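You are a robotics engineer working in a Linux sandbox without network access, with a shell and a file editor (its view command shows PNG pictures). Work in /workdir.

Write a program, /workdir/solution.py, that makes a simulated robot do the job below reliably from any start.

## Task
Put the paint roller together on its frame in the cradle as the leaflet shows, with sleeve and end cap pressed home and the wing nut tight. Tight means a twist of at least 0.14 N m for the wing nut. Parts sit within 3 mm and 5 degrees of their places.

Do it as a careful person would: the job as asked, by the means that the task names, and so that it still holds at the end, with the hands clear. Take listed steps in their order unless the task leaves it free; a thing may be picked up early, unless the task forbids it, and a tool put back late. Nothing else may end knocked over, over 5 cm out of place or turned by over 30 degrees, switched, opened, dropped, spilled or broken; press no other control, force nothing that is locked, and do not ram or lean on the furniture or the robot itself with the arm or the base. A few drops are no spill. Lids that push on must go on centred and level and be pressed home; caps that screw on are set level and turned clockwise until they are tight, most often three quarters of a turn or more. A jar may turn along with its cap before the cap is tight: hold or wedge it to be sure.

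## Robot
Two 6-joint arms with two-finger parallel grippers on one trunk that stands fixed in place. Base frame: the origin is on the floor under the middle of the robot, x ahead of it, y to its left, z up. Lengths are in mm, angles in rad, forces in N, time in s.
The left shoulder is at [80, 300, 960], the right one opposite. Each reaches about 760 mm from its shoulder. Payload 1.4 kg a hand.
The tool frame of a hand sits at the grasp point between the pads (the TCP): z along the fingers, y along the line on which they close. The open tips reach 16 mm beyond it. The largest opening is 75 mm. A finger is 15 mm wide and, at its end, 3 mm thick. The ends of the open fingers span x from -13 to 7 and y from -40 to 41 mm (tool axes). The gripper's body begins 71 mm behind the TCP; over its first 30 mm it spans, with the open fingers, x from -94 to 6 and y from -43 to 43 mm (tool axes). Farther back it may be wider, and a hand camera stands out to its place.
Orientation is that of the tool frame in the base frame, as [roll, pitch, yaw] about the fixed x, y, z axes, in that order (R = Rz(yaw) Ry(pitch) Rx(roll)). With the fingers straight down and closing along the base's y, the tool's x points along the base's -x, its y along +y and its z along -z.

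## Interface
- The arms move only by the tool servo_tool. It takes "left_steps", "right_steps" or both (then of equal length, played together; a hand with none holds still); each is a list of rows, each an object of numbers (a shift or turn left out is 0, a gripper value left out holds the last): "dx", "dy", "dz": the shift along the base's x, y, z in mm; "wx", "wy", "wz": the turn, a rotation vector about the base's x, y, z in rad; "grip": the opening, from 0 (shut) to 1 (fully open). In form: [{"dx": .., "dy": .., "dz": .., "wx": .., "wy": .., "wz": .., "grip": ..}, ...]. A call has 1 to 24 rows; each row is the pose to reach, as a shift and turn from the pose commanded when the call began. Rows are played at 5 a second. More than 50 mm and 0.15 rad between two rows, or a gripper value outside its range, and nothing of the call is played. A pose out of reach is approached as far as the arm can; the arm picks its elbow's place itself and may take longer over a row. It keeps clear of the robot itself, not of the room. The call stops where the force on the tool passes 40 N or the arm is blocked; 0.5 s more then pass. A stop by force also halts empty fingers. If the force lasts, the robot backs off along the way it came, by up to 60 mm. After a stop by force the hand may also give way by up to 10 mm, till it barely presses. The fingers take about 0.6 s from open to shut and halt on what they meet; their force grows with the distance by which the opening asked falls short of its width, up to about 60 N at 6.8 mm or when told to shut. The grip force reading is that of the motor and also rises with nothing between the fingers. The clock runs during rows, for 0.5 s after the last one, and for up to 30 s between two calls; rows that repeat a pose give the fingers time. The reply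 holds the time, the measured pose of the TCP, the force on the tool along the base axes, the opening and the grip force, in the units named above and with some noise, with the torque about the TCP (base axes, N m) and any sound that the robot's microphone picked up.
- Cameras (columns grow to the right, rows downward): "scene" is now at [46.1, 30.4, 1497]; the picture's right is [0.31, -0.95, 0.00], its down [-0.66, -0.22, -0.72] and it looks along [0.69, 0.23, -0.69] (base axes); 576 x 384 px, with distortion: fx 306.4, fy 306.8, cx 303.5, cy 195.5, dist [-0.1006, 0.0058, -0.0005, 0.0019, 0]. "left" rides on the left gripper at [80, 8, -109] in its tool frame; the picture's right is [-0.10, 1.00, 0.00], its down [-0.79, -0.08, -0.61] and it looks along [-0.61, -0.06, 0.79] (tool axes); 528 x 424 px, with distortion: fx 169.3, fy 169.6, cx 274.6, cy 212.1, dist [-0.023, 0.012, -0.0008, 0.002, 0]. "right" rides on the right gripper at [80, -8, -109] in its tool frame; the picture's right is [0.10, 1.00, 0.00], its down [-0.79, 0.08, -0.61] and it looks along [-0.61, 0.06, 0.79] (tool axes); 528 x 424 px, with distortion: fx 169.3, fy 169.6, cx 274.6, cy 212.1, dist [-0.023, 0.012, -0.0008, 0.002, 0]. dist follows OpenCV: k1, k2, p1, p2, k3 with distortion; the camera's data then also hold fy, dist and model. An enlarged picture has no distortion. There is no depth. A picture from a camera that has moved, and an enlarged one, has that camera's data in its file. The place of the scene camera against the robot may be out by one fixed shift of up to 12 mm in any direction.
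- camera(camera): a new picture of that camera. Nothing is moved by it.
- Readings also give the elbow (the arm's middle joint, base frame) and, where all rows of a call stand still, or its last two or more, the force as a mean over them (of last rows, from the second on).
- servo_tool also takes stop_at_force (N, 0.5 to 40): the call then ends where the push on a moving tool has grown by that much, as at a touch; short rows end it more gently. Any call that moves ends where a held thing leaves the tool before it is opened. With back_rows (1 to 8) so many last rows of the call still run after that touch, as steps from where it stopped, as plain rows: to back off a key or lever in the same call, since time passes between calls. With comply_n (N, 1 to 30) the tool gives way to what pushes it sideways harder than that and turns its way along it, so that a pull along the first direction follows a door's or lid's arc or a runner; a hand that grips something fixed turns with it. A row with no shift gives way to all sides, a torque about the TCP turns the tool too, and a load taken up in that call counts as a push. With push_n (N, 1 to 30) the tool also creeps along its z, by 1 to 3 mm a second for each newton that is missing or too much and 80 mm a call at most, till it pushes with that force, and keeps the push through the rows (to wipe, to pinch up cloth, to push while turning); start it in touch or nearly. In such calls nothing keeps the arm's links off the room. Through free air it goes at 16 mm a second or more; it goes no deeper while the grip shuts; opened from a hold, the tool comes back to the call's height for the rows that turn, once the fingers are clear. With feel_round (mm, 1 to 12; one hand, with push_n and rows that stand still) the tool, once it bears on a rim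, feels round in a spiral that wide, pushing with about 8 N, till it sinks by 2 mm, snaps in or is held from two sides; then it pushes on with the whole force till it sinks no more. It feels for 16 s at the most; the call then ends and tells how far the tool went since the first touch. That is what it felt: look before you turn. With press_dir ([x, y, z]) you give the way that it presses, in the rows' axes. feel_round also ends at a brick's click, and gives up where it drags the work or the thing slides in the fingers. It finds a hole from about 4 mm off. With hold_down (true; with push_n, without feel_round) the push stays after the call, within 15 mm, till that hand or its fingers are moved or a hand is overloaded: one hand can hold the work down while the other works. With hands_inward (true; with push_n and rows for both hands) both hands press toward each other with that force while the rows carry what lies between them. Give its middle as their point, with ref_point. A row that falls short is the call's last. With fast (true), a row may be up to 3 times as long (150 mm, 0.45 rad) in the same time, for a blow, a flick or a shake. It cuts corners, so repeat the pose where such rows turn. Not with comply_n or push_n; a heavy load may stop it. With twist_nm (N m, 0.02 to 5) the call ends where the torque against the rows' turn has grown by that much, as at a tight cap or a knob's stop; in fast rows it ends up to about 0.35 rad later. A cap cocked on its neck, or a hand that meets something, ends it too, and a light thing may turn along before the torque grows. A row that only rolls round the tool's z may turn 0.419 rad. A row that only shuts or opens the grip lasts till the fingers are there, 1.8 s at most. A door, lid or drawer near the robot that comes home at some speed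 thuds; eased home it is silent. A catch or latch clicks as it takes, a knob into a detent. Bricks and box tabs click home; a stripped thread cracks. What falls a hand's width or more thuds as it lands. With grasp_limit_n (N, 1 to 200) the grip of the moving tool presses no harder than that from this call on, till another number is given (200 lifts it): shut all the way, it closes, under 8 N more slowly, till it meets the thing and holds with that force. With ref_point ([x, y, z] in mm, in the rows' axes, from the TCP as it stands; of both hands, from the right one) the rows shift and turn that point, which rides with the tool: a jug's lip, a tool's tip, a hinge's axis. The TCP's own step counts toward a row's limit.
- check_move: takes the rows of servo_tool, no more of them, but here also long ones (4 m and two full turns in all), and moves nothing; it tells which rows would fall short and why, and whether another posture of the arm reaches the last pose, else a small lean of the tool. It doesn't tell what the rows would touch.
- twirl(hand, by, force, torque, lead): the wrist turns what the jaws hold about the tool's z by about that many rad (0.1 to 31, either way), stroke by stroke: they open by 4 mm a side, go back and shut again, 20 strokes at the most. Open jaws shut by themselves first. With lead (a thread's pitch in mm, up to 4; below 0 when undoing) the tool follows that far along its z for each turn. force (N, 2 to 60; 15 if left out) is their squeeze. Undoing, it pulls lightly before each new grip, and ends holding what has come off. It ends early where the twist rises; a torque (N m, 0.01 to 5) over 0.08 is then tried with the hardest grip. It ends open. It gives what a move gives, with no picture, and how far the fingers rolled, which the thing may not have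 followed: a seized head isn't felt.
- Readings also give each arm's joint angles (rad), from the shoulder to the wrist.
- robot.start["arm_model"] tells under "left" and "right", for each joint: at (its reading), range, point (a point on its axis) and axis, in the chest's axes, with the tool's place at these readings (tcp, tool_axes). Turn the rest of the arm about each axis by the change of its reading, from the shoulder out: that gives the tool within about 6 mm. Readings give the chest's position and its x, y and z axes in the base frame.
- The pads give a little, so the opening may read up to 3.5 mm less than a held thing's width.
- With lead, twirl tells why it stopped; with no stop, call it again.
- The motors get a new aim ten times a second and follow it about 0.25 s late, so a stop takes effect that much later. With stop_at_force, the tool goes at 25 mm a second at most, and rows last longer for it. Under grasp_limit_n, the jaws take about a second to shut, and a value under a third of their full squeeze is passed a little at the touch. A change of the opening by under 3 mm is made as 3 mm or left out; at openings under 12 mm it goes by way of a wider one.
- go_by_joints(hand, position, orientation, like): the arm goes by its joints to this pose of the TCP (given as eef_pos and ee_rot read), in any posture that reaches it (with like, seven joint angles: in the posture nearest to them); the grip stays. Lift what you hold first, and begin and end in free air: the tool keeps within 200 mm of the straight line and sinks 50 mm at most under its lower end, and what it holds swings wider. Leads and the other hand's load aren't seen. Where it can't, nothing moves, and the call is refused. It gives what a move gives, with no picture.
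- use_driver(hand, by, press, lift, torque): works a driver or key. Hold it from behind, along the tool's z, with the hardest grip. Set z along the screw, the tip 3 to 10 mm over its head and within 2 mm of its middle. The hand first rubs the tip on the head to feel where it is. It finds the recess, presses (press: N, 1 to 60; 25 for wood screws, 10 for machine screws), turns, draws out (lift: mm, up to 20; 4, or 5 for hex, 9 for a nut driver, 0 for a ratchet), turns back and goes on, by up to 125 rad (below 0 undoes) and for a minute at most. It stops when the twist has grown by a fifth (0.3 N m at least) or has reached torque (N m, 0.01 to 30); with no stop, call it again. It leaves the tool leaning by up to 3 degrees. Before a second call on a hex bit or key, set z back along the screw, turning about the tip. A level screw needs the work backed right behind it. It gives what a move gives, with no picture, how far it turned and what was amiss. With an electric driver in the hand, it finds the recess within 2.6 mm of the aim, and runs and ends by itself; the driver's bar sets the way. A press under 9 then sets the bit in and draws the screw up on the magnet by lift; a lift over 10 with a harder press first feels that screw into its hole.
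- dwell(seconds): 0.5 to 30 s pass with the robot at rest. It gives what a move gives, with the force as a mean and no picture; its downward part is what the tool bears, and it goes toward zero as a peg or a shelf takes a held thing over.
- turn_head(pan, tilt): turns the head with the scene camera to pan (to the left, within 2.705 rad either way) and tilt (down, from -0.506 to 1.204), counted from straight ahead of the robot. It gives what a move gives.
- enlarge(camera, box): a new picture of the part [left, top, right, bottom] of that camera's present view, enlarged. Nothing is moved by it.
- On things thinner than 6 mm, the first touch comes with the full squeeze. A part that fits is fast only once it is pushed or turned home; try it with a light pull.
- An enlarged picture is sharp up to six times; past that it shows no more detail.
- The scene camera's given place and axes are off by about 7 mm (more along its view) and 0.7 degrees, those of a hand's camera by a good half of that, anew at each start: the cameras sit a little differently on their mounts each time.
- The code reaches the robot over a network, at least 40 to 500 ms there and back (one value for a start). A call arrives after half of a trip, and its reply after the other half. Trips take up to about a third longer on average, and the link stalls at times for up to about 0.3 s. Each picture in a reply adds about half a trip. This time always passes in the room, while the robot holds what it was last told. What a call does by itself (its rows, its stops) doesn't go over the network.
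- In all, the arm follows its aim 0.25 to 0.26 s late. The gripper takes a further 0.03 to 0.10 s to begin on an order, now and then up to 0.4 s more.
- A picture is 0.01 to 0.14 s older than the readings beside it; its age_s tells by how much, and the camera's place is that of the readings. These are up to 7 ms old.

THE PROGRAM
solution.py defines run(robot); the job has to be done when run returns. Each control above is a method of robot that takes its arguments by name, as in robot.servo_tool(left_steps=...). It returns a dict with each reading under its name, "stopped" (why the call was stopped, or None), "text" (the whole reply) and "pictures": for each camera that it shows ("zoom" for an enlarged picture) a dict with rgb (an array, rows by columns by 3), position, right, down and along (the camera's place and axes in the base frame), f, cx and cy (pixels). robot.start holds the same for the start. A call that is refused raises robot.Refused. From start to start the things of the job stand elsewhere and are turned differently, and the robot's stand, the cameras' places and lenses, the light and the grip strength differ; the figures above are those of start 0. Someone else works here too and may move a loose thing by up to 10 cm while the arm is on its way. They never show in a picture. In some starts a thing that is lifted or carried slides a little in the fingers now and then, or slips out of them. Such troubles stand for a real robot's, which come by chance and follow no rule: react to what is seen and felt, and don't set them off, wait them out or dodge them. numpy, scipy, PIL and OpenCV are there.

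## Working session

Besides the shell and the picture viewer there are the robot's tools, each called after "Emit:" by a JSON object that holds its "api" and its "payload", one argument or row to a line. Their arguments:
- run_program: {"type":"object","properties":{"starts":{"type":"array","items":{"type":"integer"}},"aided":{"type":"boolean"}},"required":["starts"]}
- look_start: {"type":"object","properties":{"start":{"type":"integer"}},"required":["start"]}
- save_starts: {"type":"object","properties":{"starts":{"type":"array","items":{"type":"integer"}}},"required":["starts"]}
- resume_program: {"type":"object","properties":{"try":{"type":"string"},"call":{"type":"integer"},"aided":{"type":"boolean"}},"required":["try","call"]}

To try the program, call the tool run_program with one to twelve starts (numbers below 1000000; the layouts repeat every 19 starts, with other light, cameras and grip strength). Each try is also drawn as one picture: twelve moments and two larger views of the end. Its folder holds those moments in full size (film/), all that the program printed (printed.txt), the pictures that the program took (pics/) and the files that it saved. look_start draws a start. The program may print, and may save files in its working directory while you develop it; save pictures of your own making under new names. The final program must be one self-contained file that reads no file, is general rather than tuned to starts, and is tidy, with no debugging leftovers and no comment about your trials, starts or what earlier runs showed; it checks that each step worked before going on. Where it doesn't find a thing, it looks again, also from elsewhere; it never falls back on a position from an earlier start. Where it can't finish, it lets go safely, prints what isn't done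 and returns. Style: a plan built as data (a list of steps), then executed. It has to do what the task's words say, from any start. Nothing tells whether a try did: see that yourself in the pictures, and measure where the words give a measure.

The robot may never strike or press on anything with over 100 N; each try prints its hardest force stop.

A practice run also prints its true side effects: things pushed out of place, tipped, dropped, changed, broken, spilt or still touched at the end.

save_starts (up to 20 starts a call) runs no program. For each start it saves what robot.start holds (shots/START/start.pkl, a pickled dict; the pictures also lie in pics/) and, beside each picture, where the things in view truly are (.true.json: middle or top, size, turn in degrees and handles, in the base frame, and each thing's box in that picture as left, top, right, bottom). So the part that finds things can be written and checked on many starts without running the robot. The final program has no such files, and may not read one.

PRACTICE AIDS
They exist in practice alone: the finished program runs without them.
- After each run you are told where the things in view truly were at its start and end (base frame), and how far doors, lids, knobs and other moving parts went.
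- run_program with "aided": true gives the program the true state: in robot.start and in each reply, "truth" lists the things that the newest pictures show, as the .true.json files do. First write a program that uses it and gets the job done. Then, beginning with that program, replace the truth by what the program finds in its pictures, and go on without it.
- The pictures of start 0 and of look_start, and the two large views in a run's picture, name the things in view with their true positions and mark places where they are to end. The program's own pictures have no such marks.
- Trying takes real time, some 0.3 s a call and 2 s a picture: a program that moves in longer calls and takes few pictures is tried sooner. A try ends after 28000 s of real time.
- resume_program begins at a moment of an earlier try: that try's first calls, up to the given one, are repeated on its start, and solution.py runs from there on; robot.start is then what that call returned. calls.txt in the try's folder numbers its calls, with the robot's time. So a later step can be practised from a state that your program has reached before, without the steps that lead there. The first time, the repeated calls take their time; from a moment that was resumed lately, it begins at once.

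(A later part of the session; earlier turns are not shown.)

```bash
cd /workdir; cat src/p8*
```

```text
# --------------------------------------------------------------------------------------- moving

def travel(world, hand, goal, width=None):
    """Goes clear of everything to joint readings; more slowly, if the arm is stopped for trailing its aim."""
    arm = world.arms[hand]
    if not arm.allows(goal):
        raise Trouble(f"a place is out of the {hand} arm's reach")
    for pace in (0.7, 0.35):
        try:
            for q in route(world, hand, goal, width):
                arm.follow([q], pace, width)
            return
        except Stopped as stop:
            if "blocked" not in str(stop):
                raise
    raise Trouble(f"the {hand} arm is blocked")


def steer(world, hand, T, pace=0.25):
    """Moves the tool along a straight line to pose T."""
    start = world.place(hand)
    step = offset(start, T)
    path = [start @ nudge(share * step) for share in np.linspace(0, 1, 7)[1:]]
    world.arms[hand].follow(world.joints(hand, np.array(path)), pace)


def settle(world, hand, T, point, tolerance, tries=8):
    """Jogs a point of the tool and its turn to within six tolerances of pose T.  Tells whether it had to."""
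    arm = world.arms[hand]
    return arm.settle(arm.tool(arm.q) @ inv(world.place(hand)) @ T, point, np.array(tolerance), tries)


def nodded(arm, q, height):
    """Joint angles that raise or lower the tool by the shoulder alone, which keeps it on a truer line than all would."""
    return np.clip(q + np.eye(6)[1] * height / arm.jacobian(q, 0 * Z)[2, 1], arm.low, arm.high)


def headroom(world, hand, height):
    """Joint readings that take the tool up by a height: straight while the arm can, then by the shoulder alone."""
    arm = world.arms[hand]
    qs = world.joints(hand, lifted(world.place(hand), np.linspace(0, height, 11)))
    qs[0] = arm.q
    for i in range(1, len(qs)):
        if not arm.allows(qs[i]):
            qs[i] = nodded(arm, qs[i - 1], height / 10)
    return qs[1:]


def rise(world, hand, height, pace=0.4):
    world.arms[hand].follow(headroom(world, hand, height), pace)


def withdraw(world, hand):
    """Raises a hand that is close to things till it is clear."""
    arm = world.arms[hand]
    if world.table is not None:
        qs = np.vstack([arm.q, headroom(world, hand, 200)])
        best = np.argmax(np.minimum(clearance(world, hand, qs), 35))
        if best:
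            arm.follow(qs[1:best + 1], 0.4)


def nod(world, hand, height, pace=0.1):
    arm = world.arms[hand]
    arm.follow([nodded(arm, arm.q, height)], pace, rest=2)


def park(world, hands=HANDS):
    """Takes hands home, the nearer one first."""
    for hand in sorted(hands, key=lambda hand: world.place(hand)[0, 3]):
        arm = world.arms[hand]
        if norm(arm.q - home(arm)) > 0.1:
            travel(world, hand, home(arm))


def watch(world, hand, point, across=None):
    """Brings a hand's camera to a view of a point; tells whether there is one."""
    views = vantages(world, hand, point, across)
    if views:
        travel(world, hand, views[0], Arm.OPENING)
    return bool(views)


def approach(world, hand, T, width, point):
    """Takes a tool to pose T, and the other hand to watch a point from the side.

    Gives the cameras that have the work in view.
    """
    goal = world.joints(hand, T)
    if not clearance(world, hand, [goal], width, ["axle", "cradle", *PARTS])[0] > 35:
        park(world, [other(hand)])
    travel(world, hand, goal, width)
    if not watch(world, other(hand), point, unit(T[:3, 2] * [1, 1, 0])):
        return [hand, "scene"]
    world.look(other(hand), "cradle")
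    return [hand, other(hand)]


# --------------------------------------------------------------------------------------- seeing

def corners(world, name):
    return apply(world.place(name), world.solid(name).corners)


def stack(world):
    return ["axle", *world.children("axle")]


def see_loose(world, picture, name):
    """Fits a part that lies loose, on the table or in the sleeve, and may have been nudged."""
    axes = pose(Z * PARTS[name].height / 2, world.values[name][:3, :3].T)
    spread = np.array([2, 2, 4, 0.15, 0.15, 0] if world.parents[name] else [6, 6, 0.5, 0.01, 0.01, 0.12])
    for share, least in ((0.03, 0.48), (1, 0.55)):
        before = world.cov.copy()
        world.loosen(name, share * spread, axes)
        if found := world.see(picture, name, least=least):
            break
        world.cov = before
    return found


def look_at_loose(world, camera, name):
    return see_loose(world, world.shoot(camera, corners(world, name), 20), name)


def survey(world):
    """Confirms or finds anew each part that should be loose."""
    park(world)
    loose = [name for name in PARTS if world.parents.get(name) in (None, SLEEVE)]
    picture = world.shoot("scene", box(*world.table.T, [TABLE]), 0)
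    for name in loose:
        if name in world.values and world.see(picture, name, least=0.5) is False:
            if not look_at_loose(world, "scene", name):
                world.forget(name)
    find_parts(world, picture, loose)


def see_held(world, picture, name):
    """Fits a part that is in a hand, where it may have slid."""
    hand, pads = world.parents[name], pose(R=world.values[name][:3, :3].T)
    about = inv(world.values[name])[:3, 3]
    pads[:3, 3] = about
    if picture.camera == hand:
        world.loosen(name, [0.3, 0.1, 0.3, 0.003, 0.006, 0.003], pads)
    found = world.see(picture, name)
    if found is False and picture.camera == hand:
        return world.see(picture, name, [(hand, world.values[name], [7, 1, 7, 0.06, 0.25, 0.06], about)])
    return found


def see_stack(world, picture, but=None):
    """Fits the axle and the parts on it: first as a whole, which is hard to mistake, then one by one."""
    found = world.see(picture, "stack", [("axle", np.eye(4), [0.8, 0.8, 0.5, 0.008, 0.008, 0], 150 * Z)], 0.35)
    world.forget("stack")
    for thing in stack(world)[::-1] if found else ():
        if thing != but:
            world.see(picture, thing)
    return found


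def look_at_work(world, cameras, name, low=AXLE_TOP - 45):
    """Looks at a part together with the axle and what is on it, from a height up."""
    for camera in cameras:
        points = np.vstack([corners(world, name), apply(world.place("axle"), box((-9, 9), (-9, 9), (low, low + 45)))])
        picture = world.shoot(camera, points)
        see_stack(world, picture)
        if world.parents[name] in HANDS and not see_held(world, picture, name) and camera == world.parents[name]:
            raise Trouble(f"the {name} isn't seen in the hand")


def jolt(world):
    """Allows for the frame's having shifted in the cradle under a touch, and the parts on their axle."""
    world.loosen("axle", [0.4, 0.8, 0.1, 0.008, 0.004, 0], pose(Z * 20))
    for name in world.children("axle"):
        T = world.values[name]
        centred = pose(Z * T[2, 3], swing(T[:3, 2], Z) @ T[:3, :3])
        world.put(name, "axle", centred, [0.6, 0.6, 0.5, 0.012, 0.012, 0.1 * PARTS[name].winged])


def on_axle(world, name):
    """A part's pose against the axle: how far its lower face is off the axis, its height, and its lean."""
    T = world.between("axle", name)[0]
    return norm(T[:2, 3]), T[2, 3], angle(T[:3, 2], Z)


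# ------------------------------------------------------------------------------------- handling

def holding(world, name):
    """Whether the fingers stand as far apart as they would on a part."""
    grasp = world.grasps[name]
    return 0.4 * grasp.hold.width < world.arms[grasp.hand].width < 2 * PARTS[name].radius + 3


def check_hold(world, name):
    """Looks how a part sits in the fingers, and takes note if it has turned in them."""
    hand, hold = world.parents[name], world.grasps[name].hold
    if not holding(world, name) or not see_held(world, world.shoot(hand, corners(world, name)), name):
        raise Trouble(f"the {name} isn't seen in the hand")
    world.grasps[name] = min(grasps_at(name, hand, hold), key=lambda grasp: norm(offset(inv(grasp.tool), world.values[name])[3:]))


def pick(world, name, grasp, place):
    """Takes a part that stands at a pose on the table, and lifts it."""
    hand, hold, arm = grasp.hand, grasp.hold, world.arms[grasp.hand]
    spin = inv(world.place(name)) @ place

    def goal(tool, height=0):
        return pose(Z * height) @ world.place(name) @ spin @ tool

    world.tried.append(grasp)
    hovers = world.joints(hand, lifted(goal(grasp.before), HOVER + np.arange(0, 61, 15)))
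    gaps = [min(clearance(world, hand, [q], hold.opening)[0], 22) if arm.allows(q) else -np.inf for q in hovers]
    travel(world, hand, hovers[np.argmax(gaps)], hold.opening)
    if not look_at_loose(world, hand, name):
        raise Trouble(f"the {name} isn't where it was")
    height = world.place(hand)[2, 3] - goal(grasp.before)[2, 3]
    settle(world, hand, goal(grasp.before, height), 11 * Z, [2.5, 2.5, 10, 0.06, 0.06, 0.1], tries=4)
    steer(world, hand, goal(grasp.before, 12))
    for _ in range(3):
        if look_at_loose(world, hand, name) is False:
            raise Trouble(f"the {name} has moved")
        if not settle(world, hand, goal(grasp.before), 11 * Z, [1.4, 1.4, 1.2, 0.03, 0.03, 0.05]):
            break
    if hold.entry:
        nod(world, hand, -0.8 * hold.entry)
        settle(world, hand, goal(grasp.tool), 11 * Z, [3, 3, 3, 0.1, 0.1, 0.1], tries=3)
    arm.grip(PARTS[name].squeeze)
    world.grasps[name] = grasp
    if not holding(world, name) or arm.width < hold.width - 6 and hold.plain:
        raise Trouble(f"the fingers missed the {name}")
    spread = [2.5, 0.7, 2.5, 0.03, 0.06, 0.03] if hold.plain else [3, 3, 3, 0.15, 0.15, 0.15]
    world.put(name, hand, inv(grasp.tool), spread, hold.point)
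    rise(world, hand, HOVER)
    check_hold(world, name)


def set_down(world, name, stage):
    """Puts a held part on the table at a pose, to be taken anew."""
    hand, opening = world.parents[name], world.grasps[name].hold.opening

    def goal(height):
        T = stage @ inv(world.values[name])
        return pose(Z * (height + max(TABLE - apply(T, gripper(opening).corners)[:, 2].min(), 0))) @ T

    park(world, [other(hand)])
    travel(world, hand, world.joints(hand, goal(HOVER)))
    world.look(hand, "cradle")
    check_hold(world, name)
    steer(world, hand, goal(14))
    settle(world, hand, goal(4), 11 * Z, [5, 5, 2, 0.03, 0.03, 0.1])
    nod(world, hand, -14)
    if name in world.tops:
        world.tops[name] = stage[:3, 2]
    world.forget(name)
    world.arms[hand].fingers(opening, rows=3)
    rise(world, hand, HOVER)


def put_back(world, name):
    """Sets a held part down in the open, in whichever way its grasp allows."""
    with contextlib.suppress(Trouble):
        check_hold(world, name)
    options = (puts[world.grasps[name]] for puts in stagings(world, name) if world.grasps[name] in puts)
    options = list(itertools.islice(options, 4))
    if not options:
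        raise Trouble(f"there is no place to put the {name}")
    set_down(world, name, max(options, key=lambda option: option[0])[1])


def poise(world, name, onto, heading, height):
    """The tool's pose that holds a part at a height over the foot of the axle or of the sleeve."""
    return world.place(onto) @ pose(Z * height, rot(Z * heading)) @ inv(world.values[name])


def align(world, name, look, goal, tolerance):
    """Jogs the middle of a held part's lower face to where the tool's pose goal() has it, looking after each move."""
    for _ in range(7):
        look()
        if not settle(world, world.parents[name], goal(), world.values[name][:3, 3], tolerance):
            return


def started(world, name):
    """Whether a held part has come far enough onto the axle to be let go."""
    part = PARTS[name]
    off, height, _ = on_axle(world, name)
    if part.winged:
        return off < 1.5 and height < AXLE_TOP
    return off < 3 and height < (AXLE_TOP - 5 if part.mouth == AXLE_TOP else part.mouth + 1)


def thread(world, name):
    """Brings a held part over the axle, starts it there, and lowers it as far as the hand can go."""
    hand, part = world.parents[name], PARTS[name]
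    _, heading, low = mounting(world, name, world.grasps[name])
    if heading is None:
        raise Trouble(f"the hold on the {name} doesn't suit the axle")
    goal = functools.partial(poise, world, name, "axle", heading)
    cameras = approach(world, hand, goal(AXLE_TOP + 30), None, apply(world.place("axle"), Z * part.mouth))
    look = functools.partial(look_at_work, world, cameras, name, part.mouth - 45)
    tolerance = np.array([0.6, 0.6, 2, 0.03, 0.03, 0.1]) * (1 if part.mouth == AXLE_TOP else 1.5)
    look_at_work(world, cameras, name, COLLAR)
    for _ in range(5):
        steer(world, hand, goal(part.mouth + 13))
        align(world, name, look, lambda: goal(part.mouth + 4), tolerance)
        nod(world, hand, -20)
        jolt(world)
        look()
        if started(world, name):
            break
        rise(world, hand, 26, 0.25)
        jolt(world)
        look()
    else:
        raise Trouble(f"the {name} doesn't go on")
    if part.mouth == AXLE_TOP and not part.winged:
        drop = on_axle(world, name)[1] - max(low, part.seat + part.snug) - 3
        steer(world, hand, pose(-max(drop, 0) * world.place("axle")[:3, 2]) @ world.place(hand), 0.15)
    return cameras


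def clear_axle(world, hand):
    rise(world, hand, max(TABLE + AXLE_TOP + 45 - world.place(hand)[2, 3], 20))


def leave(world, name):
    """Lets go of a part on the axle and takes the hand up, clear of the axle."""
    hand, part = world.parents[name], PARTS[name]
    T = world.between("axle", name)[0]
    height = T[2, 3] if part.winged else part.seat + part.snug
    world.put(name, "axle", pose(Z * height, swing(T[:3, 2], Z) @ T[:3, :3]), [1, 1, 3, 0.02, 0.02, 0.2 * part.winged])
    world.arms[hand].fingers(world.grasps[name].hold.width + 14, rows=3)
    clear_axle(world, hand)


def try_cap(world):
    """Lets the held end cap drop into the standing sleeve; gives how far it then stays above its seat."""
    hand, top, seat = world.parents[CAP], PARTS[SLEEVE].height, PARTS[CAP].seat - PARTS[SLEEVE].seat
    heading = mounting(world, CAP, world.grasps[CAP], SLEEVE)[1]
    if heading is None:
        raise Trouble(f"the hold on the {CAP} doesn't suit the {SLEEVE}")
    goal = functools.partial(poise, world, CAP, SLEEVE, heading)
    cameras = approach(world, hand, goal(top + 30), None, apply(world.place(SLEEVE), Z * top))

    def look():
        seen = set()
        for camera in cameras:
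            picture = world.shoot(camera, np.vstack([corners(world, CAP), corners(world, SLEEVE)]))
            for name in (SLEEVE, CAP):
                if (see_held if world.parents[name] == hand else see_loose)(world, picture, name):
                    seen.add(name)
        if len(seen) < 2:
            raise Trouble(f"the {CAP} and the {SLEEVE} aren't where they should be")

    look()
    steer(world, hand, goal(top + 13))
    align(world, CAP, look, lambda: goal(top + 4), [1, 1, 2, 0.03, 0.03, 0.1])
    settle(world, hand, goal(top - 3), world.values[CAP][:3, 3], [1.5, 1.5, 1.5, 0.05, 0.05, 0.2], tries=4)
    world.arms[hand].fingers(world.grasps[CAP].hold.opening, rows=3)
    world.loosen(SLEEVE, [2, 2, 0, 0.005, 0.005, 0])
    world.put(CAP, SLEEVE, pose(Z * (seat + 1)), [0.4, 0.4, 2, 0.015, 0.015, 0])
    look()
    look()
    rise(world, hand, 40)
    proud = world.values[CAP][2, 3] - seat
    if not -1 < proud < 2.5 or angle(world.values[CAP][:3, 2], Z) > 3 * DEG:
        raise Trouble(f"the {CAP} hasn't dropped into the {SLEEVE}")
    return proud


def measure(world, name, cameras, anywhere=False):
    """Finds a part at or near its seat, or anywhere on the axle; gives its height above its seat, or None."""
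    part, seen = PARTS[name], False
    heights = np.arange(part.seat, AXLE_TOP + 5 if anywhere else part.seat + part.snug + 1, 6)
    guesses = [("axle", pose(Z * height, rot(Z * yaw)), [0.6, 0.6, 2.5, 0.02, 0.02, 0.15 * part.winged])
               for height in heights for yaw in np.arange(0, 180 if part.winged else 1, 15) * DEG]
    span = box(*[(-part.radius, part.radius)] * 2, (part.seat - 25, max(part.seat + part.height + 10, AXLE_TOP)))
    jolt(world)
    for camera in cameras:
        picture = world.shoot(camera, apply(world.place("axle"), span))
        if see_stack(world, picture, name) is not False or not part.winged:
            seen = world.see(picture, name, [None] if seen else guesses, 0.6 if anywhere else 0.5) or seen
    return on_axle(world, name)[1] - part.seat if seen else None


def touch(world, name, width):
    """Sets two fingertips, this far apart, lightly on top of a part on the axle; gives the hand and the cameras."""
    def top():
        return apply(world.place(name), Z * PARTS[name].height)

    def goal(height):
        return pose(top() + Z * height, T[:3, :3]) @ pose(-TIP)

    hand, T = poking(world, top(), width, [name])
    cameras = approach(world, hand, goal(45), width, top())
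    look_at_work(world, cameras, name)
    steer(world, hand, goal(13))
    for _ in range(4):
        look_at_work(world, cameras, name)
        if not settle(world, hand, goal(4), TIP, [1.2, 1.2, 2, 0.03, 0.03, 0.08]):
            break
    nod(world, hand, top()[2] - apply(world.place(hand), TIP)[2] - 6)
    return hand, cameras


def find_nut(world, hand):
    """Finds the wing nut on the axle; gives its height above its seat."""
    for camera in (hand, hand, "scene"):
        height = measure(world, NUT, [camera])
        if height is not None:
            return height
        world.loosen(hand + " offset", np.full(6, 0.005))
    world.forget(NUT)
    raise Trouble(f"the {NUT} isn't seen on the axle")


def sweep(world, hand, tilt, heading):
    """Swings the fingers round the wing nut to a heading."""
    headings = np.linspace(yaw_of(world.between("axle", hand)[0]), heading, 10)[1:]
    path = world.joints(hand, np.array([spanner(world, heading, tilt) for heading in headings]))
    world.arms[hand].follow(path, 0.9)


def stroke(world, hand, tilt, start, end, squeeze, limit=None):
    """Grips the wing nut at a heading, turns the hand toward another and lets go.

    With a limit to the twist, it goes by short steps and ends there.  Gives the twist at the end,
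    how far the hand and the nut have turned, and the nut's height above its seat.
    """
    arm, before = world.arms[hand], yaw_of(world.values[NUT])
    sweep(world, hand, tilt, start)
    settle(world, hand, spanner(world, start, tilt), 4 * Z, [4, 3, 4, 0.1, 0.1, 0.15], tries=4)
    arm.grip(squeeze)
    if not 2 < arm.width < PARTS[NUT].width + 5:
        raise Trouble(f"the fingers missed the {NUT}")
    with contextlib.suppress(Stopped):
        for heading in np.linspace(start, end, 2 + int((start - end) / (11 * DEG)))[1:] if limit else [end]:
            sweep(world, hand, tilt, heading)
            if limit and arm.twist > limit:
                break
    twist, swept = arm.twist, start - heading
    arm.fingers(SPAN)
    height = find_nut(world, hand)
    return twist, swept, swept / 2 + wrap(before - yaw_of(world.values[NUT]) - swept / 2, np.pi), height
```

```bash
cd /workdir; cat src/p9*; cat dev.py; cat build.py; cat ed.py
```

```text
# ------------------------------------------------------------------------------------------ job

SNUG, TIGHT = 0.22, 0.4     # N m as read: more than the joints' friction, and more by over the twist asked for


def get_ready(world):
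    """Lifts the hands out of the way and finds the cradle, the table and the leaflet."""
    for arm in world.arms.values():
        T = arm.tool(arm.q)
        arm.follow([arm.solve(pose((*T[:2, 3], 1000), lean(0, 20 * DEG))), home(arm)])
    for pan, tilt in ((0, 0.92), (0.15, 0.85), (-0.15, 1), (0.5, 0.8), (-0.5, 0.8)):
        picture = world.turn_head(pan, tilt)
        if find_cradle(world, picture):
            find_table(world, picture)
            if find_leaflet(world, picture):
                return
    raise Trouble("the cradle or the leaflet isn't seen")


def calibrate(world, hand):
    """Learns an arm's errors from how its camera sees its fingers and the cradle."""
    world.see(world.shoot(hand, apply(world.place(hand), box((0, 5), (-40, 40), (-25, 16)))), hand)
    seen = 0
    for across in (X, Y, unit(X + Y), unit(X - Y)):
        if seen < 2 and watch(world, hand, apply(world.place("cradle"), (0, -50, 110)), across):
            picture = world.shoot(hand, np.vstack([corners(world, "cradle"), corners(world, "axle")]), 25)
            seen += bool(world.see(picture, "cradle") and world.see(picture, "axle"))
    park(world)
    if not seen:
        raise Trouble(f"the {hand} camera doesn't see the cradle")


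def search(world, name):
    """Looks for a part from above with the hands' cameras."""
    for x, y in ((90, -80), (60, 150), (-130, 60), (-120, -220), (60, -280), (-80, 330)):
        point = apply(world.place("axle"), (x, y, 0))
        for hand in sorted(HANDS, key=lambda hand: norm(world.arms[hand].base - point)):
            if watch(world, hand, point):
                picture = world.shoot(hand)
                world.see(picture, "cradle")
                find_parts(world, picture, [name], patience=4)
                park(world)
                if name in world.values:
                    return
    raise Trouble(f"the {name} isn't seen")


def locate(world, name):
    """Finds a part that isn't mounted: on the table, else on the axle, else where the scene camera can't see it."""
    survey(world)
    if name not in world.values and measure(world, name, ["scene"], anywhere=True) is None:
        search(world, name)
    if name in world.tops and abs(world.place(name)[:3, 2] @ world.tops[name]) < 0.7:
        del world.tops[name]


def move_aside(world, name):
    """Sets a part down in the open."""
    grasp, place, stage = choose(world, name, aside=True)
    pick(world, name, grasp, place)
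    set_down(world, name, stage)


def make_room(world):
    """Moves into the open each part that the growing roller would put out of reach."""
    for turn_, name in enumerate(PARTS):
        with contextlib.suppress(Trouble):
            if name not in world.values:
                locate(world, name)
        if world.parents.get(name, "axle") is None:
            with world.supposing():
                for earlier in list(PARTS)[:turn_]:
                    world.put(earlier, "axle", pose(Z * PARTS[earlier].seat), np.zeros(6))
                later = ease(world, name)
            if later < 0.2 and ease(world, name) > later + 0.1:
                move_aside(world, name)
                survey(world)


def fetch(world, name, fitness=None):
    """Takes up a part with a hold that suits its use, after clearing its way or setting it down anew if need be."""
    for _ in range(5):
        locate(world, name)
        if world.parents[name] == "axle":
            return
        if name == SLEEVE and name not in world.tops and fitness is None:
            find_top(world)
        elif not reaches(world, name):
            move_aside(world, in_the_way(world, name))
        else:
            grasp, place, stage = choose(world, name, fitness)
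            pick(world, name, grasp, place)
            if stage is None:
                return
            set_down(world, name, stage)
    raise Trouble(f"no hold on the {name} suits its use")


def stand(world, name):
    """Has a part stand on end in the open."""
    for _ in range(3):
        locate(world, name)
        spots = free_spots(world, name)
        if world.place(name)[2, 2] > 0.9 and any(norm(world.place(name)[:3, 3] - spot) < 60 for spot in spots):
            return
        puts = reaches(world, name, pose(spots[0]))
        fetch(world, name, lambda grasp: puts[grasp][0] - 0.2 if grasp in puts else -np.inf)
        if world.grasps[name] not in puts:
            raise Trouble(f"the {name} has turned in the fingers")
        set_down(world, name, puts[world.grasps[name]][1])
    raise Trouble(f"the {name} doesn't stand")


def find_top(world):
    """Finds the sleeve's top end, which alone has a catch for the end cap: laid in there, the cap stays a little proud."""
    if SLEEVE not in world.tops:
        stand(world, SLEEVE)
        fetch(world, CAP, lambda grasp: mounting(world, CAP, grasp, SLEEVE)[0])
        world.tops[SLEEVE] = Z if try_cap(world) > 0.7 else -Z
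    if world.parents.get(CAP) == SLEEVE:
        survey(world)
        move_aside(world, CAP)


def mount(world, name):
    """Puts a part on the axle."""
    part, cameras = PARTS[name], []
    world.hush()
    if world.parents.get(name) != "axle":
        fetch(world, name)
    if world.parents[name] in HANDS:
        cameras = thread(world, name)[1:]
        leave(world, name)
    elif on_axle(world, name)[1] > part.seat + part.snug + 3 and not part.winged:
        cameras = nudge_down(world, name)
    if measure(world, name, cameras + ["scene"]) is None or on_axle(world, name)[1] > part.seat + part.snug + 3:
        world.forget(name)
        raise Trouble(f"the {name} isn't down on the axle")


def nudge_down(world, name):
    """Pushes lightly on a part that has stuck on its way down the axle."""
    hand, cameras = touch(world, name, 2 * PARTS[name].radius - 8)
    world.arms[hand].push(-8 * Z, TIP)
    clear_axle(world, hand)
    return cameras


def press(world, name, width):
    """Presses a part with two fingertips, this far apart, harder each time till it has snapped and is seen to be down."""
    hand, cameras = touch(world, name, width)
    for force in (16, 21, 26, 31):
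        world.arms[hand].push(-force * Z, TIP)
        height = measure(world, name, cameras[::-1])
        if height is None or height < 2.2 and world.heard("snap"):
            break
        nod(world, hand, TABLE + PARTS[name].seat + PARTS[name].height + height - apply(world.place(hand), TIP)[2] - 5)
    clear_axle(world, hand)
    height = measure(world, name, cameras + ["scene"])
    if height is None or height > 2.5:
        raise Trouble(f"the {name} isn't home")
    if not world.heard("snap"):
        world.doubts.append(f"the {name} is down, but wasn't heard to snap home")


def tighten(world):
    """Runs the wing nut down by quarter turns, held by its tips and by its sides in turn, and makes it tight."""
    if world.parents.get(NUT) != "axle":
        mount(world, NUT)
    hand, tilt, low, high = swivel(world)
    middle = (low + high) / 2
    park(world, [other(hand)])
    travel(world, hand, world.joints(hand, pose(Z * 45) @ spanner(world, middle, tilt)), SPAN)
    height, down = find_nut(world, hand), False
    steer(world, hand, spanner(world, middle, tilt))
    for _ in range(60):
        yaw = yaw_of(world.values[NUT])
        if down:
            # Fingers that close at a slant to the wings bear on them squarely, and can't slip off.
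            starts = np.linspace(low + 25 * DEG, high, 30)
            slants = (yaw + 90 * DEG - starts) % np.pi
            best = np.argmin(np.abs(slants - 35 * DEG) + 0.2 * np.abs(starts - middle))
            start, slant = starts[best], slants[best]
            end = max(start - np.clip(90 * DEG - slant, 10 * DEG, 40 * DEG), low - 10 * DEG)
            squeeze, limit = 25 if 25 * DEG < slant < 60 * DEG else 40, TIGHT
        else:
            start = high - (high - yaw) % (90 * DEG)
            end = max(high - (100 if abs(wrap(start - yaw, np.pi)) < 0.1 else 115) * DEG, low)
            squeeze, limit = (40, SNUG) if height < 0.8 else (15, None)
        twist, swept, turned, height = stroke(world, hand, tilt, start, end, squeeze, limit)
        if down and twist > TIGHT and turned < 12 * DEG:
            rise(world, hand, 50)
            return
        down = height < 2 and (twist > SNUG or turned < max(swept - 35 * DEG, swept / 2))
    raise Trouble(f"the {NUT} doesn't come tight")


def inspect(world):
    """Takes the hands clear and sees that the parts which show are at their places."""
    park(world)
    for name in (SLEEVE, CAP, "bush", NUT):
        height = measure(world, name, ["scene"])
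        if height is not None and abs(height) > 3:
            raise Trouble(f"the {name} is {height:.0f} mm off its place")


def recover(world):
    """Leaves a held part on the axle or on the table, and takes the empty hands into the open."""
    for hand, arm in world.arms.items():
        for name in world.children(hand):
            arm.grip(PARTS[name].squeeze)
            if not holding(world, name):
                world.forget(name)
                world.tops.pop(name, None)
            elif started(world, name):
                leave(world, name)
            else:
                withdraw(world, hand)
                put_back(world, name)
        if arm.squeeze > 3:
            arm.fingers(arm.width + 16, rows=3)
        withdraw(world, hand)
    park(world)


def let_go(world):
    """Lowers whatever is still held onto what is under it, and opens the fingers."""
    for hand, arm in world.arms.items():
        for name in world.children(hand):
            qs = headroom(world, hand, TABLE - corners(world, name)[:, 2].min())
            with contextlib.suppress(Trouble):
                arm.follow(qs[:1 + np.argmin(np.r_[clearance(world, hand, qs) > 5, False])], 0.2)
            world.forget(name)
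            arm.fingers(arm.width + 16, rows=3)


PLAN = [
    (get_ready,),
    (calibrate, "left"),
    (calibrate, "right"),
    (make_room,),
    (mount, "hub"),
    (mount, "spacer tube"),
    (find_top,),
    (mount, SLEEVE),
    (press, SLEEVE, 42),
    (mount, CAP),
    (press, CAP, 24),
    (mount, "bush"),
    (mount, NUT),
    (tighten,),
    (inspect,),
]


def execute(world, plan, attempts=8):
    """Does the steps in their order, each anew after a mishap.  Gives those that aren't done."""
    mishaps = Trouble, world.robot.Refused, np.linalg.LinAlgError
    for done, (step, *details) in enumerate(plan):
        world.tried.clear()
        for attempt in range(attempts):
            try:
                if attempt:
                    recover(world)
                step(world, *details)
                break
            except mishaps as trouble:
                print(f"{step.__name__}: {trouble}")
        else:
            for way_out in (recover, let_go, recover):
                with contextlib.suppress(*mishaps):
                    way_out(world)
            return plan[done:]
    return []


def run(robot):
    world = World(robot)
    undone = execute(world, PLAN)
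    for step, *details in undone:
        print("Not done:", step.__name__, *details[:1])
    for doubt in world.doubts:
        print("Not sure:", doubt)
    if not undone and not world.doubts:
        print("The roller is assembled and its wing nut is tight.")
import pickle, time, traceback, sys
np.set_printoptions(precision=2, suppress=True, linewidth=170)
NOTES=[]
def note(*a):
    NOTES.append(f'[{len(REC.log)+REC.base} t{REC.clock:.0f}] '+' '.join(f'{x:.2f}' if isinstance(x,float) else str(x) for x in a))
class Recorder:
    def __init__(s, robot): s.r=robot; s.start=robot.start; s.Refused=robot.Refused; s.log=[]; s.tag=''; s.clock=0; s.truth={}; s.base=0; s.states={}
    def __getattr__(s, name):
        f=getattr(s.r,name)
        def call(**k):
            try: r=f(**k)
            except s.Refused as e: note('REFUSED',name,e); raise
            s.clock=r.get('clock',s.clock)
            for t in r.get('truth',[]) or []: s.truth[t['name']]=t
            e=dict(r,name=name,args=k,tag=s.tag,n=len(s.log)+1+s.base,fits=[],pictures=r.get('pictures',{}) if name in('camera','enlarge') else {})
            if name=='servo_tool': e['aim']={h:a.aim for h,a in W.arms.items()}
            s.log.append(e)
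            if r.get('stopped'): note('STOP',r['stopped'])
            if r.get('heard'): note('HEARD',r['heard'])
            return r
        return call
def _pack(x): return (x.hand,tuple(vars(x.hold).values()),x.tilt,'G') if isinstance(x,Grasp) else x
def _unpack(x): return Grasp(x[0],Hold(*x[1]),x[2]) if isinstance(x,tuple) and x[-1:]==('G',) else x
def state(w):
    return dict(grasps={k:_pack(g) for k,g in w.grasps.items()},cov=w.cov.astype(np.float64),values=dict(w.values),parents=dict(w.parents),mounts=w.mounts,table=w.table,extra={k:v for k,v in vars(w).items() if k not in('cov','values','parents','mounts','table','robot','arms','lenses','blocks','grasps','tried')},
      arms={h:{k:(v.copy() if hasattr(v,'copy') else v) for k,v in vars(a).items() if k!='robot'} for h,a in w.arms.items()},lenses={c:dict(size=l.size,f=l.f,c=l.c,dist=l.dist) for c,l in w.lenses.items()})
def restore(robot,s):
    w=World.__new__(World); w.robot=robot; w.blocks={n:slice(6*i,6*i+6) for i,n in enumerate(World.NAMES)}; w.arms={}; w.lenses={}
    for k in('cov','values','parents','mounts','table'): setattr(w,k,s[k])
    vars(w).update(dict(dict(tops={},doubts=[]),**s['extra']),tried=[]); w.grasps={k:_unpack(g) for k,g in s.get('grasps',{}).items()}
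    if len(w.cov)<6*len(World.NAMES): w.cov=np.pad(w.cov,(0,6*len(World.NAMES)-len(w.cov)))
    for h,d in s['arms'].items(): a=w.arms[h]=Arm.__new__(Arm); vars(a).update(dict(dict(astray=False,heard='',kicks=np.full((2,6),1.5),sign=np.array([-1,1,1,1,-1,-1.]) if h=='left' else np.ones(6),zero=np.array([0,0,-.2403,.24,1.5708*(1 if h=='left' else -1),0])),**d),robot=robot)
    for c,d in s['lenses'].items(): l=w.lenses[c]=Picture.__new__(Picture); vars(l).update(d)
    return w
_init=World.__init__
def _i(s,r):
    global W; W=s; _init(s,r)
World.__init__=_i
_match=World.match
def _m(s,pic,name,g):
    f=_match(s,pic,name,g)
    if f is not None and len(f.outline)>=15 and f.merit>-9:
        gg,ss=f.outline.edges(2); e=[e for e in REC.log if any(p['rgb'] is pic.rgb for p in e['pictures'].values())]
        if e: e[-1]['fits'].append(dict(name=name,support=f.support,merit=f.merit,px=f.outline.pixels.astype(np.float32),good=(np.abs(gg)<1)&(ss>.4),nudge=f.nudge,T=f.outline.T))
    return f
World.match=_m
_see=World.see
def _s(s,pic,name,*a,**k):
    r=_see(s,pic,name,*a,**k)
    if r is False and (name=='stack' or s.parents.get(name)!='axle' and name!='axle'): note('  unseen',name,pic.camera)
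    return r
World.see=_s
def _short(x):
    if isinstance(x,Grasp): return f'{x.hand[0]}/{x.hold.station}{"" if x.hold.plain else "*"}/{x.tilt/DEG:.0f}'
    if isinstance(x,(tuple,list)): return '('+','.join(map(_short,x))+')'
    if isinstance(x,np.ndarray): return 'T'+str(x[:3,3].round()) if x.shape==(4,4) else str(x.round(2))
    return f'{x:.2f}' if isinstance(x,float) else str(x)
def _trace(n,keep):
    f=globals()[n]
    @functools.wraps(f)
    def g(w,*a,**k):
        old=REC.tag
        if keep: REC.tag=n+' '+' '.join(x for x in a[:1] if isinstance(x,str)); REC.states[len(REC.log)+REC.base,n]=pickle.dumps((state(w),[_pack(x) for x in a])); note('>',n,_short(a))
        try: r=f(w,*a,**k)
        except Trouble as e:
            if not hasattr(e,'said'): e.said=1; note('TROUBLE',e)
            raise
        finally: REC.tag=old
        if n=='look_at_work': T=w.between('axle',a[1])[0]; note('   at',T[:3,3],'lean',T[:2,2]/DEG,'w',w.arms[a[0][0]].width if a[0][0] in HANDS else '')
        elif n=='stroke': e=[e for e in REC.log if e['name']=='servo_tool'][-2]; note(f'   stroke {a[2]/DEG:.0f}>{a[3]/DEG:.0f} F{a[4]} tz {r[0]} swept {r[1]/DEG:.0f} turned {r[2]/DEG:.0f} h {r[3]:.1f} w',e[a[0]+'_width'],'yaw',round(yaw_of(w.values[NUT])/DEG%180),'true',REC.truth.get('wing nut',{}).get('yaw'))
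        elif n=='measure' and (REC.tag.startswith('tighten') or not REC.tag) and r is not None: pass
        elif n=='try_cap': note('   PROUD',r,w.values[CAP][:3,3],w.values[CAP][:2,2]/DEG,'truth tilt',REC.truth.get('roller sleeve',{}).get('tilt'))
        elif n=='pick': note('   held',offset(inv(a[1].tool),w.values[a[0]])*[1,1,1,57,57,57],'w',w.arms[a[1].hand].width)
        elif r is not None and n!='survey': note('   ',n,'=',_short(r))
        return r
    globals()[n]=g; return f,g
_map=dict([_trace(n,True) for n in 'get_ready calibrate mount survey pick set_down thread leave press make_room find_top stand try_cap search nudge_down move_aside put_back tighten inspect recover'.split() if n in globals()]+[_trace(n,False) for n in 'choose measure look_at_work stroke swivel ease'.split() if n in globals()])
PLAN=[(_map.get(s[0],s[0]),*s[1:]) for s in PLAN]
_run=run
def run(robot):
    global REC,W
    REC=Recorder(robot); t0=time.time()
    try:
        if 'SAVED' in globals():
            import base64,zlib
            S=pickle.loads(zlib.decompress(base64.b64decode(SAVED))); key=min(S,key=lambda k:norm(S[k][0]-np.r_[robot.start['left_eef_pos'],robot.start['right_eef_pos']]))
            st,args=pickle.loads(S[key][1]); W=restore(REC,st); REC.base=key[1]
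            args=[_unpack(x) for x in args]
            if 'resumed' in globals(): resumed(W,*args)
            else: execute(W,PLAN[[(s[0].__name__,*s[1:2]) for s in PLAN].index((key[2],*args[:1])):])
        else: _run(REC)
    except Exception: print(''.join(traceback.format_exc().splitlines(True)[-5:])); note(traceback.format_exc())
    finally:
        pickle.dump(dict(start=dict(robot.start),log=REC.log,states=REC.states),open('log.pkl','wb')); open('notes.txt','w').write('\n'.join(NOTES)+'\n')
        print('calls',len(REC.log),'pics',sum(bool(e['pictures']) for e in REC.log),'clock',REC.clock,'real',round(time.time()-t0))
"""python3 build.py final | dev [extra files] [run_dir:call:step ...] -> solution.py"""
import sys,glob,pickle,zlib,base64,numpy as np
s=''.join(open(p).read() for p in sorted(glob.glob('src/p*.py')))
if sys.argv[1]!='final':
    S={}
    for a in sys.argv[2:]:
        if ':' not in a: s+='\n\n'+open(a).read()+'\n'; continue
        r,n,step=a.split(':'); D=pickle.load(open(f'runs/{r}/log.pkl','rb')); e=[e for e in D['log'] if e['n']<=int(n) and 'left_eef_pos' in e][-1]
        S[r,int(n),step]=(np.r_[e['left_eef_pos'],e['right_eef_pos']],D['states'][int(n),step])
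    if S: s+='\nSAVED=%r\n'%base64.b64encode(zlib.compress(pickle.dumps(S)))
    s+='\n'+open('dev.py').read()
open('solution.py','w').write(s); compile(s,'solution.py','exec'); print(len(s.splitlines()),'lines')
def sub(f,a,b,n=1):
    import glob
    f=glob.glob(f'/workdir/src/{f}*.py')[0] if not f.endswith('.py') else f
    s=open(f).read(); assert s.count(a)>=1,(f,a); open(f,'w').write(s.replace(a,b) if n==0 else s.replace(a,b,n))
def fn(f,name,new):
    """replace top-level def/class `name` by text"""
    import glob,re
    f=glob.glob(f'/workdir/src/{f}*.py')[0]; s=open(f).read()
    m=re.search(r'^(?:@.*\n)*(?:def|class) '+name+r'\b.*?(?=\n\n\n|\Z)',s,re.S|re.M) if False else re.search(r'^(?:def|class) '+name+r'\b.*?(?=\n\n\n|\n\Z)',s,re.S|re.M); assert m,name
    open(f,'w').write(s[:m.start()]+new.strip('\n')+s[m.end():] if new else s[:m.start()]+s[m.end()+3:])
```

```bash
cd /workdir; cat lib.py; cat show.py; cat t38.py; cat t41.py; cat t42.py; ls runs/046_start22 runs/046_start22/pics | head -30; df -h . | tail -1
```

```text
import glob as _g
for _p in sorted(_g.glob('/workdir/src/p*.py')): exec(compile(open(_p).read(),_p,'exec'))
import pickle,sys,json,time
from PIL import Image, ImageDraw
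from show import sheet
np.set_printoptions(precision=2,suppress=True,linewidth=170)
def start_of(st): return pickle.load(open(f'/workdir/shots/{st%19}/start.pkl','rb'))
def truth_of(st):
    t=json.load(open(f'/workdir/shots/{st%19}/pics/000_scene.true.json')); t=t if isinstance(t,list) else t['things']
    return {x['name']:x for x in t}
class Still:
    def __init__(s,start): s.start=start
from show import load
TN={'hub':'roller hub','spacer tube':'spacer tube','sleeve':'roller sleeve','end cap':'roller end cap','bush':'brass bush','wing nut':'wing nut'}
def drawfit(fit,txt=''):
    o=fit.outline; im=Image.fromarray(o.picture.rgb); d=ImageDraw.Draw(im)
    if len(o):
        g,s=o.edges(2)
        for (u,v),gg,ss in zip(o.pixels,g,s): d.rectangle([u-.4,v-.4,u+.4,v+.4],fill=(0,255,0) if abs(gg)<1 and ss>.4 else (255,0,0))
    d.text((3,15),f'{fit.name} {fit.support:.2f} m {fit.merit:.2f} {txt}',fill=(255,0,255)); return im
def picof(e):
    cam=e['args']['camera']; return Picture(cam,e['pictures']['zoom' if e['name']=='enlarge' else cam])
def world_at(r,n):
    """saved world at or before call n, with the arms as read at n"""
    D=pickle.load(open(f'/workdir/runs/{r}/log.pkl','rb')); key=max([k for k in D['states'] if k[0]<=n],key=lambda k:k[0]); st,args=pickle.loads(D['states'][key])
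    src=open('/workdir/dev.py').read(); exec(src[src.index('def _pack'):src.index('_init=')],globals())
    w=restore(Still(D['start']),st); e=[e for e in D['log'] if e['n']<=n and 'left_eef_pos' in e][-1]
    for a in w.arms.values(): a.read(e)
    return w,D
"""show.py 'runs/012_*' 'tagregex or n1-n2,n3' out cols scale [slice]"""
import sys,pickle,re,glob
from PIL import Image, ImageDraw
def sheet(ims,out,cols=3,scale=1.0):
    w=int(max(i.width for _,i in ims)*scale);h=int(max(i.height for _,i in ims)*scale)
    W=Image.new('RGB',(w*cols,h*((len(ims)+cols-1)//cols)))
    for k,(t,im) in enumerate(ims):
        if scale!=1: im=im.resize((int(im.width*scale),int(im.height*scale)),Image.LANCZOS)
        ImageDraw.Draw(im).text((3,3),t,fill=(255,0,255))
        W.paste(im,((k%cols)*w,(k//cols)*h))
    W.save(out)
def load(r):
    L=pickle.load(open(r+'/log.pkl','rb')); return L['log'] if isinstance(L,dict) else L
def drawn(r,e,marks=True):
    im=Image.fromarray(list(e['pictures'].values())[0]['rgb']); d=ImageDraw.Draw(im); t=f"{r.split('start')[-1]}: {e['n']} {e['tag']} {e['args']['camera']}"
    for f in e.get('fits',[]):
        t+=f"\n{f['name']} {f['support']:.2f} {f['merit']:.2f}"
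        for (u,v),g in zip(f['px'],f['good']):
            if marks: d.rectangle([u-.5,v-.5,u+.5,v+.5],fill=(0,255,0) if g else (255,0,0))
    return t,im
if __name__=='__main__':
    sel=sys.argv[2]
    ok=(lambda e:any(int(p.split('-')[0])<=e['n']<=int(p.split('-')[-1]) for p in sel.split(','))) if sel[0].isdigit() else (lambda e:re.fullmatch(sel,e['tag']+' '+e['args']['camera']))
    a=sys.argv[6] if len(sys.argv)>6 else ':'
    ims=[drawn(r,e,len(sys.argv)<8) for r in sorted(glob.glob(sys.argv[1])) for e in eval('L[%s]'%a,dict(L=[e for e in load(r) if e['pictures'] and ok(e)]))]
    sheet(ims,sys.argv[3],int(sys.argv[4]),float(sys.argv[5]))
from lib import *
import glob
def pic(r,n,cam):
    f=glob.glob(f'runs/{r}/pics/{n:03d}_*.json')[0]; d=json.load(open(f)); d['rgb']=np.array(Image.open(f[:-4]+'png').convert('RGB')); return Picture(cam,d)
if __name__=='__main__':
    w,D=world_at('044_start22',100)
    for h,a in w.arms.items(): a.q=home(a)
    for n in PARTS: w.forget(n)
    P=pic('046_start22',477,'scene'); Zm=pic('046_start22',478,'scene')
    B=oddities(w,P,[]); im=P.rgb.copy()
    for k,b in enumerate(B[:5]): im[b[:,1],b[:,0]]=[(255,0,0),(0,255,0),(0,0,255),(255,0,255),(0,255,255)][k]; print(k,len(b),b.mean(0),cast(w,P,b.mean(0),790),norm(np.ptp(cast(w,P,b,TABLE),axis=0)))
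    b=[b for b in B if b.mean(0)[0]>440][0]; size=norm(np.ptp(cast(w,P,b,TABLE),axis=0))
    fit=w.match(Zm,SLEEVE,resting(SLEEVE,lambda h:cast(w,P,b.mean(0),h)[0],4+.06*size)); print(fit.merit,fit.support,fit.colour(),fit.nudge)
    sheet([('',Image.fromarray(im)),('',drawfit(fit))],'v/m1.png',2)
from lib import *
import glob,collections
good=collections.defaultdict(list); bad=collections.defaultdict(list)
for r in sorted(glob.glob('runs/04[46]_*')):
    try: L=load(r)
    except FileNotFoundError: continue
    tr={}
    for e in L:
        for t in e.get('truth',[]) or []: tr[t['name']]=t
        if e['pictures'] and e['tag'].split()[:1] in (['survey'],['search']):
            for f in e['fits']:
                n=f['name']
                if n in PARTS and TN[n] in tr:
                    P=picof(e); c=apply(P.reported@f['T'],Z*PARTS[n].height/2); d=norm(c-tr[TN[n]]['centre'])
                    (good if d<32 else bad)[n].append((round(f['merit'],2),r[5:8]+'_'+r[-2:],e['n']))
    del L
for n in PARTS:
    print(n,'true',len(good[n]),np.percentile([g[0] for g in good[n]],[1,5,25,50]),sorted(good[n])[:4]); print('    false',len(bad[n]),sorted(bad[n])[::-1][:8])
from t38 import *
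import lib
for call in (100,150,300):
  w,D=world_at('044_start22',call)
  for h,a in w.arms.items(): a.q=home(a)
  for n in PARTS: w.forget(n)
  P=pic('046_start22',477,'scene'); Zm=pic('046_start22',478,'scene')
  B=oddities(w,P,[]); b=[b for b in B if b.mean(0)[0]>440][0]; size=norm(np.ptp(cast(w,P,b,TABLE),axis=0))
  print('cam sd',np.sqrt(np.diag(w.cov)[w.blocks['scene camera']])*[1,1,1,57,57,57])
  for ot in ([.3,.003,.003],[.7,.008,.008],[1,.015,.015],[2,.03,.03]):
    lib.ON_TABLE[:]=ot
    fit=w.match(Zm,SLEEVE,resting(SLEEVE,lambda h:cast(w,P,b.mean(0),h)[0],4+.06*size)); w.forget(SLEEVE); print(ot,round(fit.merit,2),fit.nudge*[1,1,1,57,57,57])
runs/046_start22:
calls.txt
film
film.png
pics
printed.txt
solution.py

runs/046_start22/pics:
000_left.json
000_left.png
000_right.json
000_right.png
000_scene.json
000_scene.png
007_scene.json
007_scene.png
008_zoom.json
008_zoom.png
009_zoom.json
009_zoom.png
010_zoom.json
010_zoom.png
013_zoom.json
013_zoom.png
016_zoom.json
016_zoom.png
018_zoom.json
018_zoom.png
022_zoom.json
/dev/vda        252G   12G   70G  15% /
```

```bash
cd /workdir; for r in 23 25 26 31 32 33 35 36 37; do echo == $r; grep -E "TROUBLE|HEARD|STOP|REFUSED|PROUD" runs/046_start$r/notes.txt | cut -c1-150; grep stroke runs/046_start$r/notes.txt | tail -3 | cut -c1-150; tail -2 runs/046_start$r/printed.txt; done
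```

```text
== 23
[191 t344]    PROUD 0.03 [-0.22  0.44 86.03] [0.06 0.05] truth tilt 180
[305 t549] HEARD snap
[356 t626] TROUBLE the end cap isn't down on the axle
[411 t710] HEARD snap
[700 t1283]    stroke 24>-52 F40 tz 0.08 swept 77 turned 76 h -0.2 w 38.60 yaw 128 true -143.00
[712 t1304]    stroke 38>-68 F40 tz 0.25 swept 84 turned 78 h -0.7 w 16.20 yaw 50 true 140.00
[720 t1317]    stroke -58>-93 F40 tz 0.47 swept 18 turned 10 h -0.8 w 16.80 yaw 41 true 131.00
The roller is assembled and its wing nut is tight.
calls 726 pics 266 clock 1325.1 real 1856
== 25
[173 t332]    PROUD -0.19 [ 0.    0.13 85.81] [-0.27 -0.24] truth tilt 180
[294 t550] HEARD snap
[366 t662] HEARD snap
[450 t817] TROUBLE the wing nut has moved
[705 t1358]    stroke 29>-77 F40 tz 0.07 swept 106 turned 105 h -1.0 w 16.20 yaw 13 true 104.00
[713 t1374]    stroke 13>-63 F40 tz 0.29 swept 43 turned 42 h -0.8 w 38.60 yaw 152 true 63.00
[719 t1386]    stroke 27>-13 F25 tz 0.86 swept 10 turned 4 h -0.6 w 21.80 yaw 148 true 59.00
The roller is assembled and its wing nut is tight.
calls 725 pics 255 clock 1394.0 real 1847
== 26
[209 t321]    PROUD 0.34 [ 0.48 -0.02 86.34] [-0.05 -0.01] truth tilt 180
[332 t520] HEARD snap
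[398 t606] HEARD snap
[448 t681] TROUBLE the wing nut isn't where it was
[800 t1265]    stroke 29>-75 F40 tz 0.09 swept 104 turned 103 h -2.2 w 16.20 yaw 16 true 106.00
[807 t1278]    stroke 16>-60 F40 tz 0.23 swept 33 turned 31 h -1.4 w 38.60 yaw 165 true 75.00
[813 t1288]    stroke 40>0 F25 tz 1.11 swept 10 turned 11 h -1.5 w 19.60 yaw 154 true 65.00
The roller is assembled and its wing nut is tight.
calls 819 pics 260 clock 1296.0 real 1869
== 31
[215 t368]    PROUD 1.36 [ 0.03 -0.16 87.36] [-0.08 -0.05] truth tilt 0
[297 t489] HEARD snap
[363 t584] HEARD snap
[665 t1147]    stroke 33>-72 F40 tz 0.06 swept 105 turned 104 h -0.1 w 16.20 yaw 18 true 107.00
[673 t1161]    stroke 18>-58 F40 tz 0.3 swept 43 turned 54 h -0.8 w 38.60 yaw 145 true 65.00
[679 t1172]    stroke 21>-19 F25 tz 0.83 swept 10 turned -9 h -0.5 w 30.50 yaw 154 true 64.00
The roller is assembled and its wing nut is tight.
calls 685 pics 239 clock 1178.9 real 1732
== 32
[209 t348]    PROUD -0.17 [-0.37 -0.44 85.83] [-0.26 -0.34] truth tilt 180
[334 t556] HEARD snap
[425 t678] HEARD snap
[797 t1364]    stroke 67>-7 F40 tz 0.32 swept 32 turned 22 h -1.6 w 38.60 yaw 45 true 129.00
[803 t1375]    stroke 93>53 F25 tz 1.01 swept 10 turned 15 h -1.2 w 22.40 yaw 30 true 120.00
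[809 t1385]    stroke 85>45 F25 tz 0.97 swept 10 turned -0 h -1.1 w 26.70 yaw 30 true 120.00
The roller is assembled and its wing nut is tight.
calls 815 pics 259 clock 1392.4 real 1943
== 33
[224 t371]    PROUD 1.49 [-0.06  0.04 87.49] [-0.16  0.19] truth tilt 0
[306 t490] HEARD snap
[366 t566] HEARD snap
[671 t1132]    stroke 29>-77 F40 tz 0.08 swept 106 turned 106 h -0.5 w 16.40 yaw 13 true 103.00
[678 t1144]    stroke 13>-63 F40 tz 0.33 swept 32 turned 30 h -0.3 w 38.70 yaw 162 true 72.00
[684 t1155]    stroke 38>-2 F25 tz 1.23 swept 10 turned 7 h -0.1 w 22.60 yaw 156 true 65.00
The roller is assembled and its wing nut is tight.
calls 690 pics 242 clock 1162.5 real 1782
== 35
[186 t322]    PROUD -0.13 [-0.01  0.06 85.87] [-0.32 -0.07] truth tilt 180
[305 t514] HEARD snap
[380 t620] HEARD snap
[685 t1201]    stroke 8>-68 F40 tz 0.06 swept 76 turned 77 h -0.6 w 38.60 yaw 111 true -158.00
[696 t1220]    stroke 21>-82 F40 tz 0.24 swept 73 turned 70 h -0.8 w 16.40 yaw 41 true 130.00
[702 t1229]    stroke -72>-108 F40 tz 1.54 swept 17 turned 10 h 0.1 w 17.40 yaw 31 true 120.00
The roller is assembled and its wing nut is tight.
calls 708 pics 246 clock 1237.8 real 1823
== 36
[194 t294]    PROUD 1.73 [ 0.02  0.18 87.73] [-0.03 -0.13] truth tilt 0
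[284 t421] HEARD snap
[355 t507] HEARD snap
[643 t1022]    stroke 70>-5 F40 tz 0.07 swept 75 turned 74 h -0.4 w 38.80 yaw 176 true 86.00
[649 t1032]    stroke 86>-20 F40 tz 0.24 swept 21 turned 16 h 0.3 w 16.30 yaw 160 true 69.00
[655 t1041]    stroke 33>-7 F25 tz 1.24 swept 10 turned 12 h -0.3 w 19.80 yaw 148 true 58.00
The roller is assembled and its wing nut is tight.
calls 661 pics 241 clock 1048.5 real 1570
== 37
[200 t302]    PROUD 0.19 [ 0.    0.2  86.19] [-0.3  -0.21] truth tilt 180
[317 t474] HEARD snap
[400 t568] HEARD snap
[703 t1104]    stroke 24>-80 F40 tz 0.25 swept 73 turned 71 h -0.6 w 16.30 yaw 44 true 132.00
[709 t1112]    stroke -70>-105 F40 tz 0.9 swept 17 turned 16 h -0.3 w 17.00 yaw 27 true 120.00
[715 t1120]    stroke -70>-105 F40 tz 0.84 swept 17 turned -1 h -0.5 w 16.80 yaw 28 true 120.00
The roller is assembled and its wing nut is tight.
calls 721 pics 256 clock 1127.5 real 1661
```

```bash
cd /workdir; awk -F'[][ ]' '$2>=315 && $2<=415' runs/046_start23/notes.txt | cut -c1-170; python3 show.py runs/046_start23 '340-370' v/m1.png 4 0.7
```

```text
[329 t589]    held [ 1.84  0.1  -0.05 -0.06 -0.69 -0.04] w 44.70
[329 t589] > thread (end cap)
[335 t600]    at [ -2.3    0.24 226.37] lean [0.58 0.33] w 44.70
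[338 t604]    at [  0.14   0.95 211.16] lean [-0.02  0.1 ] w 44.70
[345 t612]    at [ -1.45  -1.91 197.09] lean [1.52 0.25] w 44.70
[348 t615]    at [ -0.18  -0.27 197.38] lean [ 1.1 -0.4] w 44.70
[351 t620]    at [ -0.55   0.07 181.54] lean [ 3.06 -1.16] w 44.70
[352 t623]     thread = (left,right)
[352 t623] > leave (end cap)
[356 t626]     measure = 15.24
[356 t626] TROUBLE the end cap isn't down on the axle
[356 t626] > recover ()
[359 t639] > mount (end cap)
[359 t639] > survey ()
[371 t639]     measure = 16.59
[371 t639] > nudge_down (end cap)
[376 t666]    at [  0.28  -0.26 163.9 ] lean [-1.83  1.1 ] w 39.70
[379 t670]    at [  0.27  -0.27 163.86] lean [-1.81  1.15] w 39.70
[383 t674]    at [  0.29  -0.26 163.83] lean [-1.81  1.16] w 39.70
[386 t677]    at [  0.29  -0.25 163.81] lean [-1.8   1.14] w 39.70
[389 t684]     nudge_down = (left,right)
[392 t684]     measure = 14.29
[392 t684] > press (end cap,24)
[397 t690]    at [  0.3   -0.13 163.47] lean [-1.79  0.77] w 23.50
[400 t694]    at [  0.31  -0.15 163.46] lean [-1.8  0.8] w 23.50
[405 t700]    at [  0.32  -0.15 163.45] lean [-1.81  0.8 ] w 23.50
[409 t705]     measure = 14.03
[411 t710] HEARD snap
[413 t710]     measure = 0.36
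```

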